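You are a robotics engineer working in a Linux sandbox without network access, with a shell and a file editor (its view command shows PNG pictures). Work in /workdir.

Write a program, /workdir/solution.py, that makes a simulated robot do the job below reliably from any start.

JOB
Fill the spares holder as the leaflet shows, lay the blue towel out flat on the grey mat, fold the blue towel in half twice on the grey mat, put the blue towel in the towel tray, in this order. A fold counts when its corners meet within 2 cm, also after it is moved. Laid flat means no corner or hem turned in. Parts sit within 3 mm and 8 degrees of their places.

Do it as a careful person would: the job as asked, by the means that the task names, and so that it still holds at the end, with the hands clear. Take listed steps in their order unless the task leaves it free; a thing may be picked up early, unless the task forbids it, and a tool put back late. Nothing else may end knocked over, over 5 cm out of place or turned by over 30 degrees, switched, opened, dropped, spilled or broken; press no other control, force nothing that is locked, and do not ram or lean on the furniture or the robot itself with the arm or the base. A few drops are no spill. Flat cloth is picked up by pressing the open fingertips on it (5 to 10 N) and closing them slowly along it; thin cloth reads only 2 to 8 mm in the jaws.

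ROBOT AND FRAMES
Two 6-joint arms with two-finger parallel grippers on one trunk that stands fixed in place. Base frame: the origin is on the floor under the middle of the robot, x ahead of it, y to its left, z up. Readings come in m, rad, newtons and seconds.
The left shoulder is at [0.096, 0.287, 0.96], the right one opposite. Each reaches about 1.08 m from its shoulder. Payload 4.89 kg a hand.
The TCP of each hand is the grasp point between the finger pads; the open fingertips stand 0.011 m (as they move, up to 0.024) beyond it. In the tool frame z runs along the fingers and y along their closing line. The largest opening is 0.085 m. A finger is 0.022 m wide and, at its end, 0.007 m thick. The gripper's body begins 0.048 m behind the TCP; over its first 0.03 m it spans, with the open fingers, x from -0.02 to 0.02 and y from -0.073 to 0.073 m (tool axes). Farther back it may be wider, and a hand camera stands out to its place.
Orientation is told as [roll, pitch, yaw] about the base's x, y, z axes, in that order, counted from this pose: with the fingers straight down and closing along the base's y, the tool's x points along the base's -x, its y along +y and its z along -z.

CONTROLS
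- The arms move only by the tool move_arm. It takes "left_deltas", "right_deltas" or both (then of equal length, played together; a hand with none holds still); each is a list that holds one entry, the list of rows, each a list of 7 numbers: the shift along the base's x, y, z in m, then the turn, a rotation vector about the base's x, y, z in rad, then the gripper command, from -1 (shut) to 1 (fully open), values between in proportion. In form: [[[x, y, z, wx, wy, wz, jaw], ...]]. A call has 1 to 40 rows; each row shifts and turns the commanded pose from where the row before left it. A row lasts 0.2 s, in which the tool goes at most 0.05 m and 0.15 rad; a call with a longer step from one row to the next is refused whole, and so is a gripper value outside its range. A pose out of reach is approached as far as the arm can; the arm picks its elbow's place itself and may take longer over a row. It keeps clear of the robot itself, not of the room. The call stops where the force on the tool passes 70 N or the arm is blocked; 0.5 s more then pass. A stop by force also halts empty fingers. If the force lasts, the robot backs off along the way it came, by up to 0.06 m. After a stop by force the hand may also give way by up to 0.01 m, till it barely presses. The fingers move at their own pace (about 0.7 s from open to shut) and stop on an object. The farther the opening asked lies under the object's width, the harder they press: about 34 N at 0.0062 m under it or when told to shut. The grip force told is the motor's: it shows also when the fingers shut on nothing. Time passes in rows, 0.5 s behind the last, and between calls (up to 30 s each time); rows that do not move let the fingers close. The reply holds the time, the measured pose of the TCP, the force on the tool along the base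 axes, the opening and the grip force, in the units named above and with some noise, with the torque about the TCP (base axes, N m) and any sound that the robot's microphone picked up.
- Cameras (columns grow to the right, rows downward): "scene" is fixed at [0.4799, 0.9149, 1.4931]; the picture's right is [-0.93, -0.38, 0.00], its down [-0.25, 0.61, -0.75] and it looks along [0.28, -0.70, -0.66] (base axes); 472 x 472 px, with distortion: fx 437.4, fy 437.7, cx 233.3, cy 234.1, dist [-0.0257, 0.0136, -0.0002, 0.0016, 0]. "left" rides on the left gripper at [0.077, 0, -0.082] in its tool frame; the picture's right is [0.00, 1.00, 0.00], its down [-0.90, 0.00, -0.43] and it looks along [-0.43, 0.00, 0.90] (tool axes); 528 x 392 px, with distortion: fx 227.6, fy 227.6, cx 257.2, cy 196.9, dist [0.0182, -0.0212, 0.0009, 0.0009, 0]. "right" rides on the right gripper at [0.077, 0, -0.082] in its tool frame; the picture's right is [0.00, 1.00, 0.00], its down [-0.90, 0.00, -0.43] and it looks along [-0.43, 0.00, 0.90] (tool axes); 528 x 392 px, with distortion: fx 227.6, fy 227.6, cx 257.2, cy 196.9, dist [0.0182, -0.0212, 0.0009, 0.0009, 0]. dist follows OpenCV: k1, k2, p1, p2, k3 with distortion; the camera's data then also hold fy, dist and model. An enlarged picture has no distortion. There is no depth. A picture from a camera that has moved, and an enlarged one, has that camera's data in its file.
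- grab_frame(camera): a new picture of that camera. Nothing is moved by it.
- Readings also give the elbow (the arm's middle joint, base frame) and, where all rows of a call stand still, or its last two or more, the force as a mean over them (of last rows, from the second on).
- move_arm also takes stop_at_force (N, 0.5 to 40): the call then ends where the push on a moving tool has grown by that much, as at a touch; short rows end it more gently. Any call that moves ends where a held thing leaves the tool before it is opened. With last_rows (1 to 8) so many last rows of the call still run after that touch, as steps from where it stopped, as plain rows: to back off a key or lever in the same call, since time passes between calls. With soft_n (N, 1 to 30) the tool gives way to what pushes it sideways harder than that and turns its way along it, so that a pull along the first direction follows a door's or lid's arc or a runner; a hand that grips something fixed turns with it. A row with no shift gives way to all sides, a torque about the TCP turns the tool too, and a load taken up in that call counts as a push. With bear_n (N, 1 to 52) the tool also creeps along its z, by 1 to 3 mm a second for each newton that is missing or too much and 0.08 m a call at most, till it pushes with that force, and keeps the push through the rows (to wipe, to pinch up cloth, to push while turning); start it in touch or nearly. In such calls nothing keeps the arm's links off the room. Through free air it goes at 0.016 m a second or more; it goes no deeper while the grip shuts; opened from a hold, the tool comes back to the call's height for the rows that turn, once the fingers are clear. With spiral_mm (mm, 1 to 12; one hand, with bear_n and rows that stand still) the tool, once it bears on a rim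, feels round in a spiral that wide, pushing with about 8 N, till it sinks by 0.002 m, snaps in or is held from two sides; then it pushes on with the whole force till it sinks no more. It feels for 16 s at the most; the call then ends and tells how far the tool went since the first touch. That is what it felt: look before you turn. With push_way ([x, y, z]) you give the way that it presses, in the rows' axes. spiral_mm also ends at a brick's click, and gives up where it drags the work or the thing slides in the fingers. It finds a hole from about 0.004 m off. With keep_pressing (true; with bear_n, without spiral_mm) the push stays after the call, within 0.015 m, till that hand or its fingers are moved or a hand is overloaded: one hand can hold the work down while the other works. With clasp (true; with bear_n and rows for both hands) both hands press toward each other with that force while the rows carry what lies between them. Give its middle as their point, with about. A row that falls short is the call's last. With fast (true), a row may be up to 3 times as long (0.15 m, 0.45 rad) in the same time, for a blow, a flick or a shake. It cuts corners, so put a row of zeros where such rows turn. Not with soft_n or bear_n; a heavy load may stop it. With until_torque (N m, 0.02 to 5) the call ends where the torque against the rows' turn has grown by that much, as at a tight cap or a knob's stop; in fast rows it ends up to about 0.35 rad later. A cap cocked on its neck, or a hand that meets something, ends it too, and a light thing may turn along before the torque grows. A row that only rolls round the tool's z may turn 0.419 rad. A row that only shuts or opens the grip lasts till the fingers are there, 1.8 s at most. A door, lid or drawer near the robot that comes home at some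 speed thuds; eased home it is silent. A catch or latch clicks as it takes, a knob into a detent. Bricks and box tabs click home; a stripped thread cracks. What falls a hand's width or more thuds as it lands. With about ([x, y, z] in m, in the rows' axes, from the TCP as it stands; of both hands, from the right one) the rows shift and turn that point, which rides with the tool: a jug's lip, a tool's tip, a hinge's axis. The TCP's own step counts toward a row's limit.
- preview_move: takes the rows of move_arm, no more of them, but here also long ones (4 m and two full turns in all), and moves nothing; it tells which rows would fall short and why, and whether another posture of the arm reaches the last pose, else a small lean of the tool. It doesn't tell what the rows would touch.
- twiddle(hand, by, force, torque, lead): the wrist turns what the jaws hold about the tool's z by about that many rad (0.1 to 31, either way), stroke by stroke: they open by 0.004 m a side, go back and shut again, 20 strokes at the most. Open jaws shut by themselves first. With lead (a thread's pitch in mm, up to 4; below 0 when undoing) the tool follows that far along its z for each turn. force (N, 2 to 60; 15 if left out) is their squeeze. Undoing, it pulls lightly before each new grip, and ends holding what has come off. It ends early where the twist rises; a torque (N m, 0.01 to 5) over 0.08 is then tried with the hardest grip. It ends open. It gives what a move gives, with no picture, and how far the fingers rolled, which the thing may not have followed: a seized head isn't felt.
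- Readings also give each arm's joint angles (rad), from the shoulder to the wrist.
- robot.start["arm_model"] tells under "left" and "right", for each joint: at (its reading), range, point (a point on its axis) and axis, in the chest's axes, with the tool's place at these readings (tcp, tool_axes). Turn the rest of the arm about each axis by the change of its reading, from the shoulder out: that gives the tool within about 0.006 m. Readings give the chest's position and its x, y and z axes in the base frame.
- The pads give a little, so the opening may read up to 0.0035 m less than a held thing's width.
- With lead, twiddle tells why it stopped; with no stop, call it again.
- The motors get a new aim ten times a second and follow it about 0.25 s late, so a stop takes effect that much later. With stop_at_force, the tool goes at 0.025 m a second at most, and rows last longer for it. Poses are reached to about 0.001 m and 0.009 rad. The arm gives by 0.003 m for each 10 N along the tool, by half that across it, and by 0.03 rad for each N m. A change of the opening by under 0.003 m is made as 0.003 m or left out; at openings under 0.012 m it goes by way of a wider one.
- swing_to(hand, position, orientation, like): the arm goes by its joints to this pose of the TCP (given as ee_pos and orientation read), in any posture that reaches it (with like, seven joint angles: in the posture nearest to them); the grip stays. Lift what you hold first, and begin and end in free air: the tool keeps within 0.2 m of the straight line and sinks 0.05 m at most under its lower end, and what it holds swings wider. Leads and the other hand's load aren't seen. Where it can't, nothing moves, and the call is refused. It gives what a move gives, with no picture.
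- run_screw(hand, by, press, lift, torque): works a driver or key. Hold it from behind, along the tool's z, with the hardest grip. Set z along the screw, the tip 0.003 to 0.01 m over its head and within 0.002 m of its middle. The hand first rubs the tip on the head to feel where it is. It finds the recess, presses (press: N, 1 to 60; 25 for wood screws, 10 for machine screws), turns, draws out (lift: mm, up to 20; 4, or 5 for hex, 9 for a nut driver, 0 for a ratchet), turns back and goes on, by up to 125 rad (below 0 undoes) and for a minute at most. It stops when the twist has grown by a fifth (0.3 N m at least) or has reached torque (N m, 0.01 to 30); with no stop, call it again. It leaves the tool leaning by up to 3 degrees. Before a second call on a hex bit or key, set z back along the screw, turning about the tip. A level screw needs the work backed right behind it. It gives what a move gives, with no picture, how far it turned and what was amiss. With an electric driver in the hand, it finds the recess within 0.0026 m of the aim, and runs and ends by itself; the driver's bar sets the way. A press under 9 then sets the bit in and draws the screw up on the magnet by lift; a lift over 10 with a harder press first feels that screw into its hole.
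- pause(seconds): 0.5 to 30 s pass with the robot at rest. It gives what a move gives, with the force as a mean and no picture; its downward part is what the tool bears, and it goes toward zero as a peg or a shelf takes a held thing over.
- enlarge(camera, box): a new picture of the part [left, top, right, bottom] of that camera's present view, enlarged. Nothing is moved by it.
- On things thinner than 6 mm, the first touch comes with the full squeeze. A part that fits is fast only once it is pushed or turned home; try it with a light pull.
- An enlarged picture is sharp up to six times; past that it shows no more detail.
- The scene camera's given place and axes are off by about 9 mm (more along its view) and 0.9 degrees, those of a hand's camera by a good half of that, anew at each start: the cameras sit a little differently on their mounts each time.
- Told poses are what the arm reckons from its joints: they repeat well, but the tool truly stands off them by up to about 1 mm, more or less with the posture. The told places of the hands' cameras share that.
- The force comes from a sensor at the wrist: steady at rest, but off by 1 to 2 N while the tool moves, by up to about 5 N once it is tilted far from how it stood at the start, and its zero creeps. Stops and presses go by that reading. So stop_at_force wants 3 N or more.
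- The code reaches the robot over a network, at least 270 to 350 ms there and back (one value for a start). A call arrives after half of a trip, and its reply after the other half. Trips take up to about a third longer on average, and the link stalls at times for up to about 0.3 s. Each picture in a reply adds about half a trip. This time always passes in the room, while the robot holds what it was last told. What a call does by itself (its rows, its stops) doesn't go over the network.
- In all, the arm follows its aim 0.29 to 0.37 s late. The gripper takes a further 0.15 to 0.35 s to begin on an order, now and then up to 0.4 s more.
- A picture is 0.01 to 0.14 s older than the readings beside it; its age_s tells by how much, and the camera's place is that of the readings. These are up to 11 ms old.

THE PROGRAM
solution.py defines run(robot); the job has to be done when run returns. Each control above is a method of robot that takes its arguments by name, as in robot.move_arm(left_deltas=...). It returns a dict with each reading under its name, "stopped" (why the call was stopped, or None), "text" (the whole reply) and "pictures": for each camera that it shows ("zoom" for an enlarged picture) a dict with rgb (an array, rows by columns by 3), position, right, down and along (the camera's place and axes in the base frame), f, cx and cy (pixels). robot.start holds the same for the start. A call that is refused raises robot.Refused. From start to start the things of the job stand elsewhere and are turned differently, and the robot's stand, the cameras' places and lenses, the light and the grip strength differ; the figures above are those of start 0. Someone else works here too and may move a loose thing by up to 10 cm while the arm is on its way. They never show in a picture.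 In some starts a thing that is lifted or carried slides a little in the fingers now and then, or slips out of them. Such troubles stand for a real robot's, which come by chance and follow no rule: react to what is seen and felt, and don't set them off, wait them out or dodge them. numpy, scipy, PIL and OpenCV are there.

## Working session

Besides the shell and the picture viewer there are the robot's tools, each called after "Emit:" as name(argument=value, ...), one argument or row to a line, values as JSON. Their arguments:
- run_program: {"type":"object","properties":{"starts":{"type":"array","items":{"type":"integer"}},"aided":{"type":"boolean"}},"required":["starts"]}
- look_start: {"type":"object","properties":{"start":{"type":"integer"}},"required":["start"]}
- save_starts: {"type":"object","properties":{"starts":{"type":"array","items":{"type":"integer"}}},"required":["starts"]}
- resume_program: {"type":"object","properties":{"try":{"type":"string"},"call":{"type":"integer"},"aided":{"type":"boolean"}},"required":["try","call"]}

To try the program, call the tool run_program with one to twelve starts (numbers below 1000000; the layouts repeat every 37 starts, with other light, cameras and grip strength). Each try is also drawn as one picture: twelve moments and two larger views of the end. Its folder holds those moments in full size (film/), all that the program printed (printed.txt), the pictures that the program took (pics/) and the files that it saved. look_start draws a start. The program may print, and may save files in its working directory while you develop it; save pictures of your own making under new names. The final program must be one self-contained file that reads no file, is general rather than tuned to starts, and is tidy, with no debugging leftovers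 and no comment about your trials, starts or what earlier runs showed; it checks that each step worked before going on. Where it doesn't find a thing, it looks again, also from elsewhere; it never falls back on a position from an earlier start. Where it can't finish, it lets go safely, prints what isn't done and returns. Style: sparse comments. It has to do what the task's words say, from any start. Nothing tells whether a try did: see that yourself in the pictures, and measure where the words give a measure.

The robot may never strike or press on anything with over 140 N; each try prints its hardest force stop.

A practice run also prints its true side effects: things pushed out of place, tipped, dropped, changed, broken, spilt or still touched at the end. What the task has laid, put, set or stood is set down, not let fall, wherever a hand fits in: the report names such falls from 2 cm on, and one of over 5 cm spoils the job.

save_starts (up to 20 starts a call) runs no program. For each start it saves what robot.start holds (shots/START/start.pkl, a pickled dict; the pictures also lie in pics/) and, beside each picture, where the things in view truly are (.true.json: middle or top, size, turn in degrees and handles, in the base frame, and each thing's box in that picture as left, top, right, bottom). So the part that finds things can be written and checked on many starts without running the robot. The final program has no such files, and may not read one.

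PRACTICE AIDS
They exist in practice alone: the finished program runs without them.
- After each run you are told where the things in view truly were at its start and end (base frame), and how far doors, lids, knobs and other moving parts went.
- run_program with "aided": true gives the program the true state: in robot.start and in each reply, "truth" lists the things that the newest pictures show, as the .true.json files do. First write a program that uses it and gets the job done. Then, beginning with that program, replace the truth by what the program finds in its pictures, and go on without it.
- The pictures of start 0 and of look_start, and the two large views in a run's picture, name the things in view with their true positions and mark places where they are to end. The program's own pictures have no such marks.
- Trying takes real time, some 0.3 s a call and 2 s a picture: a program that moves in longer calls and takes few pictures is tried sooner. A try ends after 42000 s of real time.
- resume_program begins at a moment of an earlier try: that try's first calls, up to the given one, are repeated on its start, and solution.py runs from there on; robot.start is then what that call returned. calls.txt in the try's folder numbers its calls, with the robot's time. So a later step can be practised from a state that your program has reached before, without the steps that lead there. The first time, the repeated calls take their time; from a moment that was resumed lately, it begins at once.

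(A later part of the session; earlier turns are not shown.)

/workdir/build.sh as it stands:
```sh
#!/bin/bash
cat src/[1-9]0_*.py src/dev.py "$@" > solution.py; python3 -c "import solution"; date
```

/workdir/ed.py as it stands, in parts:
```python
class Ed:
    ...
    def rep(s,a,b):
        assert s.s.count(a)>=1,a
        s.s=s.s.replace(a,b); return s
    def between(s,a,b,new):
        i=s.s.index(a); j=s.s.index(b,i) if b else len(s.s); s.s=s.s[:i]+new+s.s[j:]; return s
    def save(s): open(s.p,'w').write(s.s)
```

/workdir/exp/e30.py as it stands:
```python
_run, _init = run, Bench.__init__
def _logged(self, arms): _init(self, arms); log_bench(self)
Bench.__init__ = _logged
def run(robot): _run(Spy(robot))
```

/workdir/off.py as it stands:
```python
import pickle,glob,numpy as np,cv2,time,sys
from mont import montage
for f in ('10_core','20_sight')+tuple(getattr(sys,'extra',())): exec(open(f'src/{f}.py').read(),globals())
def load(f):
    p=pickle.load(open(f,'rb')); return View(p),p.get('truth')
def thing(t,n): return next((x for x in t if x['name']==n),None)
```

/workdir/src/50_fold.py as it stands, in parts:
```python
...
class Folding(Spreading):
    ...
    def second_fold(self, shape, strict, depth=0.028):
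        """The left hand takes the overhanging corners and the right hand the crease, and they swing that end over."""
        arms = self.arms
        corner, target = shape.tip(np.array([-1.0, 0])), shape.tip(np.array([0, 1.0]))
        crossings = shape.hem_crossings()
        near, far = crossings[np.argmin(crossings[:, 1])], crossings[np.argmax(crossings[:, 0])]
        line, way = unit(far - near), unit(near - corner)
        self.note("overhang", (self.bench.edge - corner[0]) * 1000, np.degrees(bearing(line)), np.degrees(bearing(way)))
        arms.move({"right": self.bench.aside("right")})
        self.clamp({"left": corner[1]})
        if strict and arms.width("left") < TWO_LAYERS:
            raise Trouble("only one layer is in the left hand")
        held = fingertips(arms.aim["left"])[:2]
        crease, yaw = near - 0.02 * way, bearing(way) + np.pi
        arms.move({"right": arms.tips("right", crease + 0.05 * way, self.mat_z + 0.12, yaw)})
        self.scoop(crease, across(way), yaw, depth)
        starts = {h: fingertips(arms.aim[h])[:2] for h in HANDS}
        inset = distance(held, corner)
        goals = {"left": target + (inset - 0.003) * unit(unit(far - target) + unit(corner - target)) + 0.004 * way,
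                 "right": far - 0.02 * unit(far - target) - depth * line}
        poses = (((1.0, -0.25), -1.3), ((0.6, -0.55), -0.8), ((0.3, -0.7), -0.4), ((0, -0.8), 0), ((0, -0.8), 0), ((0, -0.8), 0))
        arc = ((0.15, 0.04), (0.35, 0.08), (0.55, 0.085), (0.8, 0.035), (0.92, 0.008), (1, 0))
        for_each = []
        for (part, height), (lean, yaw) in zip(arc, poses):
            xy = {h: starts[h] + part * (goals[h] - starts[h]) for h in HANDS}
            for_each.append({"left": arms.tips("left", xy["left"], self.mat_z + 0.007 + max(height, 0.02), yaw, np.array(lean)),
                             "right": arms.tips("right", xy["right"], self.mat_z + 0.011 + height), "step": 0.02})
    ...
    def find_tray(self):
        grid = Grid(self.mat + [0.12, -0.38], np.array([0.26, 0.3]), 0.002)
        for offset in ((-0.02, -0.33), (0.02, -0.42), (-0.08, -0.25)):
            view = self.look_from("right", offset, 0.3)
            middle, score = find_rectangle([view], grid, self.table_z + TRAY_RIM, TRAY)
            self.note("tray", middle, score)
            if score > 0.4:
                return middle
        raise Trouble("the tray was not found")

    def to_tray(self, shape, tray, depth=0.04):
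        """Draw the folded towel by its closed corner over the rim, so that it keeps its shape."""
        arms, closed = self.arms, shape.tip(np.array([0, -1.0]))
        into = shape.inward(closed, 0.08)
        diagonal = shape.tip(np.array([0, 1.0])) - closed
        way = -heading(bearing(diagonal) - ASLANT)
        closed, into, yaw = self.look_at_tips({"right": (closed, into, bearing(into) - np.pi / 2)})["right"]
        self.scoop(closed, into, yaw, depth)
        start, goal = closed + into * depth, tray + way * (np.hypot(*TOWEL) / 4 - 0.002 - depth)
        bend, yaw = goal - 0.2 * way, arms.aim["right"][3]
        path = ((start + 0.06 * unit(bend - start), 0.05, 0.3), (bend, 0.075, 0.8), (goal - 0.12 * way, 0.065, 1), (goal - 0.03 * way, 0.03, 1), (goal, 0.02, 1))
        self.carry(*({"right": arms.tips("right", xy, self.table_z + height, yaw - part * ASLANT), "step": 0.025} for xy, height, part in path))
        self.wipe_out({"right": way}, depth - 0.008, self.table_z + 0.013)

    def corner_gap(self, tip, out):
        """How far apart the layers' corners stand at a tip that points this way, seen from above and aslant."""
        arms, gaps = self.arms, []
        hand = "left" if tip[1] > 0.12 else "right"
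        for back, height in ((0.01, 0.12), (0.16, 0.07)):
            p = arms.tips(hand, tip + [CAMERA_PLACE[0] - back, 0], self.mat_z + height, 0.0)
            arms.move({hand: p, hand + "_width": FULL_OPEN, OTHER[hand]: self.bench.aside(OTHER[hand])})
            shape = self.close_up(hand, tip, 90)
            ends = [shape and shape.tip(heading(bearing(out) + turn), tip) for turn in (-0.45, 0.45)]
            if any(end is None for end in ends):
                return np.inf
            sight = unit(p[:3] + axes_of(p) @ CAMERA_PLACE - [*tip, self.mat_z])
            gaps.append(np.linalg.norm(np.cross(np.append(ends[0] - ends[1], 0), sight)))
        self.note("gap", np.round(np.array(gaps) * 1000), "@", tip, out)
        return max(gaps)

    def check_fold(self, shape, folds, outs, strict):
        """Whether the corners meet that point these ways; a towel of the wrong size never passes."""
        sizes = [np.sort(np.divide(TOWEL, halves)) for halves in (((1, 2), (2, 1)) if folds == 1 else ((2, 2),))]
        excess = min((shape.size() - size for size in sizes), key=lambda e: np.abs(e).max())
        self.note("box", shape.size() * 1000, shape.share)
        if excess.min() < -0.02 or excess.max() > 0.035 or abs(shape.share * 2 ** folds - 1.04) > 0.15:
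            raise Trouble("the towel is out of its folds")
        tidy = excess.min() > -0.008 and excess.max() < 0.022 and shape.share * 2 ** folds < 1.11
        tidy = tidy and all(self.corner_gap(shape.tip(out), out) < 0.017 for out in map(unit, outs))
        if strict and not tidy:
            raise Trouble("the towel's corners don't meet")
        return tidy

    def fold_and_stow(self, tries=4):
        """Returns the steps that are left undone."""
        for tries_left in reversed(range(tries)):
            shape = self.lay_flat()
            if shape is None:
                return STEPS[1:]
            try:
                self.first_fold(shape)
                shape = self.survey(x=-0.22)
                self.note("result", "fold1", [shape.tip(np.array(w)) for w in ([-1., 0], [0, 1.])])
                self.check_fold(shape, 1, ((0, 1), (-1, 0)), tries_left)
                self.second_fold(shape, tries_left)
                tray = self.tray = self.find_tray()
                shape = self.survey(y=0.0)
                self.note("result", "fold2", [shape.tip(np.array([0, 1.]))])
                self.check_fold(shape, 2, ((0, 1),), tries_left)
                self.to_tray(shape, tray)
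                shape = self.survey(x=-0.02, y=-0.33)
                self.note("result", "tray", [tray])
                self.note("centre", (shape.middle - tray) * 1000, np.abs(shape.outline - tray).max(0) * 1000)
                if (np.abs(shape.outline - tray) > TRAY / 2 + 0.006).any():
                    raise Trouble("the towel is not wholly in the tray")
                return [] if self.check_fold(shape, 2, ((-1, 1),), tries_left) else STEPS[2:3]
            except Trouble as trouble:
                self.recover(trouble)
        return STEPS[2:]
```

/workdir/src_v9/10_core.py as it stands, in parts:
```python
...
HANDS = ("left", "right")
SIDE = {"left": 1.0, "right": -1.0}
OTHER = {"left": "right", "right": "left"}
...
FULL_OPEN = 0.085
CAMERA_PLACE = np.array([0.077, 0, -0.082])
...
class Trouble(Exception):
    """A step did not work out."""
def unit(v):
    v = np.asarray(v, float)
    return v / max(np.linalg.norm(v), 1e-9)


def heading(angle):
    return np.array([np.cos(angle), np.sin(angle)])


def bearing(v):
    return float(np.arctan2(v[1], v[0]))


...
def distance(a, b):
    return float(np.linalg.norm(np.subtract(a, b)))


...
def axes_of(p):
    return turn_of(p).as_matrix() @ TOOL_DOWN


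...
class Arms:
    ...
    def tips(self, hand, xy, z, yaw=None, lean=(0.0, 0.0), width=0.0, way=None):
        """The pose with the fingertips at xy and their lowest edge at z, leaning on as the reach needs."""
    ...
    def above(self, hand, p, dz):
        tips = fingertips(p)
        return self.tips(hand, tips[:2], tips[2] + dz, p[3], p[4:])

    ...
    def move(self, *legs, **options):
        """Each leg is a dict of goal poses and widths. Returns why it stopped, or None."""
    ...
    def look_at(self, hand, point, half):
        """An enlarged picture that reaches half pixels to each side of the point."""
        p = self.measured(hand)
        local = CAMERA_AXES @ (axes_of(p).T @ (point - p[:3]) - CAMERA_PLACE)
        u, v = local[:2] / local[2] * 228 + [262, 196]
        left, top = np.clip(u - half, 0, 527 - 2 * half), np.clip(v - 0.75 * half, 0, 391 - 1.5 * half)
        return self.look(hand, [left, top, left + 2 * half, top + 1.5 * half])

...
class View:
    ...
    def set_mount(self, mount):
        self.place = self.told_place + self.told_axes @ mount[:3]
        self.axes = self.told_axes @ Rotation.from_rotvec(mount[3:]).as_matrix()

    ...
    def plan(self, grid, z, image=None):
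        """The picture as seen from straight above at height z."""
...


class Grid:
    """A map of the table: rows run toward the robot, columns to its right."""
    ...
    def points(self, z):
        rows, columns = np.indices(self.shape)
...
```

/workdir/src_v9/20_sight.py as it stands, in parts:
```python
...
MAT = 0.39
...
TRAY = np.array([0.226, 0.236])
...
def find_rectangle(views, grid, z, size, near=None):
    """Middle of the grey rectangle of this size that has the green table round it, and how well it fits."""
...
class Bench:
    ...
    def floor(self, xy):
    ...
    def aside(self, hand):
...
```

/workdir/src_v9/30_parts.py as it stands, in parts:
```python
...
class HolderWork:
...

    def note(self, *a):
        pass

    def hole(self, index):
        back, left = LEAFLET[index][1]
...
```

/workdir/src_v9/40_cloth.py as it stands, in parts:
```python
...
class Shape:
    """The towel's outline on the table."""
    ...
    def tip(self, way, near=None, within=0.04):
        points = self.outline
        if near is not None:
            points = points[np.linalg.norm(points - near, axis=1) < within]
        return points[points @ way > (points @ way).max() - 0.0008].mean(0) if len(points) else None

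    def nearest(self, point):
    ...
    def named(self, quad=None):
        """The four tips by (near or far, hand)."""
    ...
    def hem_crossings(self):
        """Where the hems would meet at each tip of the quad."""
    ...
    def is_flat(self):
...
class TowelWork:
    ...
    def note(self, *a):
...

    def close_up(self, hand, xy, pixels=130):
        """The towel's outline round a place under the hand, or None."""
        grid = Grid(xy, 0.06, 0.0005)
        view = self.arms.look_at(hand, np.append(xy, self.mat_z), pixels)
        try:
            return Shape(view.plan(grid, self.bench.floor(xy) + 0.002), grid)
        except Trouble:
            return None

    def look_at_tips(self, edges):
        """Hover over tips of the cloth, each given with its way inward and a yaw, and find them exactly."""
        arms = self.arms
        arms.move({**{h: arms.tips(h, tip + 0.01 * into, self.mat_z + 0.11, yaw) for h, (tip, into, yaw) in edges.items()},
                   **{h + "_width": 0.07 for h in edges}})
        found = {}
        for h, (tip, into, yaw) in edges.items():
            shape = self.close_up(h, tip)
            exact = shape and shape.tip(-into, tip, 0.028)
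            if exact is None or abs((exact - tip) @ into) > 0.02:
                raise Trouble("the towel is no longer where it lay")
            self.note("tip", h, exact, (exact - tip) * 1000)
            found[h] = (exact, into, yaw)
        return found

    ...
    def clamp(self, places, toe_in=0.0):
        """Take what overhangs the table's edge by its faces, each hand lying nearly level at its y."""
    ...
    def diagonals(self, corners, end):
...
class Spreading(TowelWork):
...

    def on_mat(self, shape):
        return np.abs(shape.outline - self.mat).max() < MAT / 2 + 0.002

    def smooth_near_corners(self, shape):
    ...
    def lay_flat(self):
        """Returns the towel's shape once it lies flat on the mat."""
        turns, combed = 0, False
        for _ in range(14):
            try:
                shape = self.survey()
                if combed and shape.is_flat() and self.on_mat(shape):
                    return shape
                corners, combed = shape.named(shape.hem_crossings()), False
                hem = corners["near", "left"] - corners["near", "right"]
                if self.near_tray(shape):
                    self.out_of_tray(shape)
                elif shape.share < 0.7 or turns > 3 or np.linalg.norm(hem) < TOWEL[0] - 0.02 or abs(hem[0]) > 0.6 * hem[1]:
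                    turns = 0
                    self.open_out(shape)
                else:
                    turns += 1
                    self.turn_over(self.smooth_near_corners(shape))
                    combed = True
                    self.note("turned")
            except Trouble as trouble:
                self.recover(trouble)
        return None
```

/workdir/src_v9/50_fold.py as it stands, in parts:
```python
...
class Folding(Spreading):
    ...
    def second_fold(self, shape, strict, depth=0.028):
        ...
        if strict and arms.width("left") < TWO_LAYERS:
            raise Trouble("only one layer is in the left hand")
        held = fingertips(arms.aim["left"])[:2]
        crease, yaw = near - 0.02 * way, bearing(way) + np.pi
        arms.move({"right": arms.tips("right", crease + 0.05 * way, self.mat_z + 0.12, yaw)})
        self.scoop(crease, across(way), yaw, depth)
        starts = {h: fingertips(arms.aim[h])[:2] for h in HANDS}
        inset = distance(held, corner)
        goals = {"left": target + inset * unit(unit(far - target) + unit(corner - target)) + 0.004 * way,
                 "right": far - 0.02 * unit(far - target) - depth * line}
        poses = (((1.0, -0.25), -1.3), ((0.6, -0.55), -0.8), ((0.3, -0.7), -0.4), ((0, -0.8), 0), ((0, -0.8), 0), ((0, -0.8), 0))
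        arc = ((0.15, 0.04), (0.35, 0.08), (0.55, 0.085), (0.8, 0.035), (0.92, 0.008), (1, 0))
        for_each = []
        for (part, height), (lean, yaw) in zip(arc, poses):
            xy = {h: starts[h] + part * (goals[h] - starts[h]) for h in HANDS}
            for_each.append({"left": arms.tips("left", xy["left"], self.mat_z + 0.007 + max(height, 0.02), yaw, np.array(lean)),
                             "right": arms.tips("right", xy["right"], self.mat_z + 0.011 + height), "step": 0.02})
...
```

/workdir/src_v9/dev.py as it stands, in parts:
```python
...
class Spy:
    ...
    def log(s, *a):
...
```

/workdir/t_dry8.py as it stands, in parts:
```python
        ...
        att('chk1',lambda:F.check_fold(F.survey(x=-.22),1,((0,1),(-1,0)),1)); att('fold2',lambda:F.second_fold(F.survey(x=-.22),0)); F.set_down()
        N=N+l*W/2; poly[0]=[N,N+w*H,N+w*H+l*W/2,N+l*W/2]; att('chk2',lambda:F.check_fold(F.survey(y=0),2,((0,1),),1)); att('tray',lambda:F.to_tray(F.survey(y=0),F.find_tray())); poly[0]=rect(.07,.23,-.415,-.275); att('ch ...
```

```bash
cd /workdir && python3 - <<'E'
from ed import Ed
Ed('src/40_cloth.py').rep('''    def on_mat(self, shape):
        return np.abs(shape.outline - self.mat).max() < MAT / 2 + 0.002
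''','''    def lies_flat(self, shape):
        """A far corner that curls up looks flat from the robot's side, so those are also seen from above."""
        if not shape.is_flat() or np.abs(shape.outline - self.mat).max() > MAT / 2 + 0.002:
            return False
        arms, corners = self.arms, shape.named(shape.hem_crossings())
        arms.move({**{h: arms.tips(h, corners["far", h], self.mat_z + 0.12, -SIDE[h] * np.pi / 2) for h in HANDS}, **{h + "_width": 0.07 for h in HANDS}})
        for h, way in self.diagonals(corners, "far").items():
            tip = self.close_up(h, corners["far", h], -way, within=0.04)
            self.note("far", h, tip and (tip[0] - corners["far", h]) @ way * 1000)
            if not tip or (tip[0] - corners["far", h]) @ way > 0.014:
                return False
        return True
''').rep("if combed and shape.is_flat() and self.on_mat(shape):","if combed and self.lies_flat(shape):") \
.between("    def close_up(","    def look_at_tips(",'''    def close_up(self, hand, xy, *ways, within=0.028, pixels=130):
        """The cloth's tips toward these ways, near a place under the hand; or None."""
        grid = Grid(xy, 0.06, 0.0005)
        view = self.arms.look_at(hand, np.append(xy, self.mat_z), pixels)
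        with contextlib.suppress(Trouble):
            shape = Shape(view.plan(grid, self.bench.floor(xy) + 0.002), grid)
            if distance(shape.nearest(xy), xy) < within:
                return [shape.tip(way, xy, within) for way in ways]
        return None

''').rep('''            shape = self.close_up(h, tip)
            exact = shape and shape.tip(-into, tip, 0.028)
            if exact is None or abs((exact - tip) @ into) > 0.02:
                raise Trouble("the towel is no longer where it lay")
            self.note("tip", h, exact, (exact - tip) * 1000)
            found[h] = (exact, into, yaw)
''','''            exact = self.close_up(h, tip, -into)
            if not exact or abs((exact[0] - tip) @ into) > 0.02:
                raise Trouble("the towel is no longer where it lay")
            self.note("tip", h, exact[0], (exact[0] - tip) * 1000)
            found[h] = (exact[0], into, yaw)
''').rep("        return points[points @ way > (points @ way).max() - 0.0008].mean(0) if len(points) else None","        return points[points @ way > (points @ way).max() - 0.0008].mean(0)").save()
e=Ed('src/50_fold.py')
e.between("    def corner_gap(","    def check_fold(",'''    def layer_ends(self, tip, out, back=0.01, height=0.12):
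        """The outermost two of the layers' corners at a tip that points this way, and the line of sight to them."""
        arms, hand = self.arms, "left" if tip[1] > 0.12 else "right"
        p = arms.tips(hand, tip + [CAMERA_PLACE[0] - back, 0], self.mat_z + height, 0.0)
        arms.move({hand: p, hand + "_width": FULL_OPEN, OTHER[hand]: self.bench.aside(OTHER[hand])})
        ends = self.close_up(hand, tip, *(heading(bearing(out) + turn) for turn in (-0.45, 0.45)), within=0.04, pixels=90)
        return ends, unit(p[:3] + axes_of(p) @ CAMERA_PLACE - [*tip, self.mat_z])

    def corner_gap(self, tip, out):
        """How far apart the layers' corners stand, seen from above and aslant."""
        gaps = [np.linalg.norm(np.cross(np.append(ends[0] - ends[1], 0), sight)) if ends else np.inf
                for ends, sight in (self.layer_ends(tip, out), self.layer_ends(tip, out, 0.16, 0.07))]
        self.note("gap", np.round(np.array(gaps) * 1000), "@", tip, out)
        return max(gaps)

''')
e.rep('''        crossings = shape.hem_crossings()
        near, far =''','''        target = np.mean(self.layer_ends(target, (0, 1))[0] or [target], 0)
        crossings = shape.hem_crossings()
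        near, far =''')
e.rep("target + (inset - 0.003) * unit(","target + inset * unit(")
e.rep("self.check_fold(shape, 1, ((0, 1), (-1, 0)), tries_left)","self.check_fold(shape, 1, ((-1, 0), (0, 1)), tries_left)")
e.rep('''        arms.move({"right": self.bench.aside("right")})
        self.clamp(''','''        arms.move({h: self.bench.aside(h) for h in HANDS})
        self.clamp(''')
e.rep('''                tray = self.tray = self.find_tray()
''','''                self.find_tray()
''').rep("self.to_tray(shape, tray)\n","self.to_tray(shape)\n                self.find_tray()\n").rep("def to_tray(self, shape, tray, depth=0.04)","def to_tray(self, shape, depth=0.04)").rep("closed + into * depth, tray + way","closed + into * depth, self.tray + way")
e.rep('''            if score > 0.4:
                return middle
''','''            if score > 0.4:
                self.tray = middle
                return
''').rep('"tray", [tray])','"tray", [self.tray])').rep("(shape.middle - tray) * 1000, np.abs(shape.outline - tray)","(shape.middle - self.tray) * 1000, np.abs(shape.outline - self.tray)").rep("np.abs(shape.outline - tray) > TRAY","np.abs(shape.outline - self.tray) > TRAY")
e.save()
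E
cat ed.py; grep -h "^# tray" runs/03[234]*/log.txt | awk '{print $(NF>7?NF-3:NF-3)}' | tr -d '[]' | sort | head -0; grep -h "^# tray" runs/03[234]*/log.txt | sed -E 's/# tray [0-9]+ \[ *([0-9.]+) +(-?[0-9.]+) *\] ([0-9.]+) true/\3 \1 \2/' | sort | head -8; sed -n 1,30p t_dry.py
```

```text
class Ed:
    def __init__(s,p): s.p='/workdir/'+p; s.s=open(s.p).read()
    def rep(s,a,b):
        assert s.s.count(a)>=1,a
        s.s=s.s.replace(a,b); return s
    def between(s,a,b,new):
        i=s.s.index(a); j=s.s.index(b,i) if b else len(s.s); s.s=s.s[:i]+new+s.s[j:]; return s
    def save(s): open(s.p,'w').write(s.s)
0.5291 1.018 -0.338 [ 3. -7.]
0.5858 0.968 -0.344 [ 3. -1.]
0.6148 0.968 -0.344 [ 3. -1.]
0.6264 0.972 -0.304 [-1.  9.]
0.6474 0.966 -0.352 [5. 7.]
0.6648 0.966 -0.252 [5. 7.]
0.692 0.972 -0.334 [1. 3.]
0.6945 1.022 -0.382 [2. 5.]
"""Dry run of the towel code on drawn pictures: catches coding errors and unreachable poses."""
import sys, os; sys.path.insert(0,'/workdir'); os.chdir('/tmp/m')
from solution import *
import solution
from mock import Mock
poly=[None]; MATXY=[None]
def pics(s,cam,box):
    R=Rotation.from_euler('xyz',s.r[cam+'_orientation']).as_matrix()@TOOL_DOWN
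    ax=CAMERA_AXES@R.T
    f,cx,cy,w,h=228.,262.,196.,528,392
    if box is not None:
        k=528/(box[2]-box[0]); f*=k; cx=(cx-box[0])*k; cy=(cy-box[1])*k; h=int((box[3]-box[1])*k)
    p=dict(position=np.array(s.r[cam+'_ee_pos'])+R@CAMERA_PLACE,right=ax[0],down=ax[1],along=ax[2],f=f,cx=cx,cy=cy,rgb=np.zeros((h,w,3),np.uint8))
    v=View(p); xy=v.on_level(np.dstack(np.meshgrid(np.arange(w),np.arange(h))).astype(float),0.746)
    img=np.zeros((h,w,3),np.uint8); img[:]=(90,125,95)
    img[np.abs(xy-MATXY[0]).max(-1)<0.195]=(130,130,130)
    img[np.all(np.abs(xy-MATXY[0]-[0.15,-0.345])<TRAY/2,-1)]=(60,60,62)
    P=np.array(poly[0])+MATXY[0]; ins=np.ones((h,w),bool)
    for a,b in zip(P,np.roll(P,-1,0)): ins&=((xy-a)@across(b-a))>0
    img[ins]=(60,100,190); p['rgb']=img; p['truth']=[]; return p
def rect(x0,x1,y0,y1): return [(x1,y1),(x0,y1),(x0,y0),(x1,y0)]
def setup(mat):
    MATXY[0]=np.array(mat); m=Mock(1,pics)
    return resume(m,f"# mounts {{'left':[0]*6,'right':[0]*6}} grey {{'left':np.array([130.]*3),'right':np.array([130.]*3)}} mat {list(mat)}")
def attempt(name,fn):
    try: fn(); print(name,'ok')
    except Trouble as e: print(name,'TROUBLE',e)
if __name__=='__main__':
  for mat in ((0.871,-0.1),(0.871,0.1),(0.821,0.0)):
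    A,B=setup(mat); S=Spreading(A,B); F=Folding(A,B); print(mat)
```

```bash
cd /workdir && cat > t_tray2.py <<'E'
import sys; sys.extra=('40_cloth',)
from off import *
import re
out=[]
for d in sorted(glob.glob('runs/03[234]_start*')):
    T=open(d+'/log.txt').read()
    mounts,grey,mat=[eval(x) for x in re.search(r'# mounts (.*) grey (.*) mat (.*)',T).groups()]
    for n in re.findall(r'# result tray (\d+)',T):
        v,tr=load(glob.glob(f'{d}/p{int(n):03d}_*.pkl')[0]); v.set_mount(np.array(mounts['right']))
        m,s=find_rectangle([v],Grid(np.array(mat)+[.12,-.38],np.array([.26,.3]),.002),.77,TRAY); t=thing(tr,'towel tray')
        out.append((round(float(s),2),d[5:],np.round((np.array(t.get('top',t.get('centre')))[:2]-m)*1000).astype(int).tolist()))
print(sorted(out)[:8]); print(np.abs([o[2] for o in out]).max(0),np.mean([o[2] for o in out],0))
E
python3 t_tray2.py; ./build.sh exp/e30.py; sed -i 's/F.to_tray(F.survey(y=0),F.find_tray())/(F.find_tray(),F.to_tray(F.survey(y=0)))/; s/        att(.fold1.,/        att("flat",lambda:print(F.lies_flat(F.survey()),end=" "))\n&/' t_dry8.py; time python3 t_dry8.py; grep "# far" /tmp/m/log.txt
```

```text
[(0.64, '033_start7', [5, 7]), (0.65, '033_start21', [3, -5]), (0.66, '034_start37', [5, 7]), (0.66, '034_start42', [3, 11]), (0.7, '034_start29', [0, 5]), (0.7, '034_start34', [5, -3]), (0.71, '032_start14', [3, -1]), (0.71, '034_start36', [1, -1])]
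[ 5 11] [2.34 0.56]
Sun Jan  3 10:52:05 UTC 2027
(0.871, -0.1)
True True (0.871, 0.1)
True True (0.871, 0)
True True (0.821, 0.0)
True True (0.821, -0.1)
True True (0.821, 0.1)
True True # far 102 left 0.7778
# far 103 right 0.3536
# far 306 left 0.4243
# far 307 right 0.4714
real	1m57.340s
user	2m29.300s
sys	0m6.878s
```

```bash
cd /workdir; cat > final.py <<'E'
import re,glob
s=''.join(open(f).read() for f in sorted(glob.glob('/workdir/src/[1-9]0_*.py')))
s=s.replace("    def note(self, *a):\n        pass\n\n","")
s=re.sub(r'^ *self\.note\(.*\n','',s,flags=re.M)
assert 'note(' not in s
open('/workdir/final_solution.py','w').write(s); compile(s,'s','exec'); print(len(s.split('\n')),'lines, longest',max(map(len,s.split('\n'))))
E
python3 final.py; python3 -m pyflakes final_solution.py
```

```text
1640 lines, longest 163
python3.13: No module named pyflakes
```

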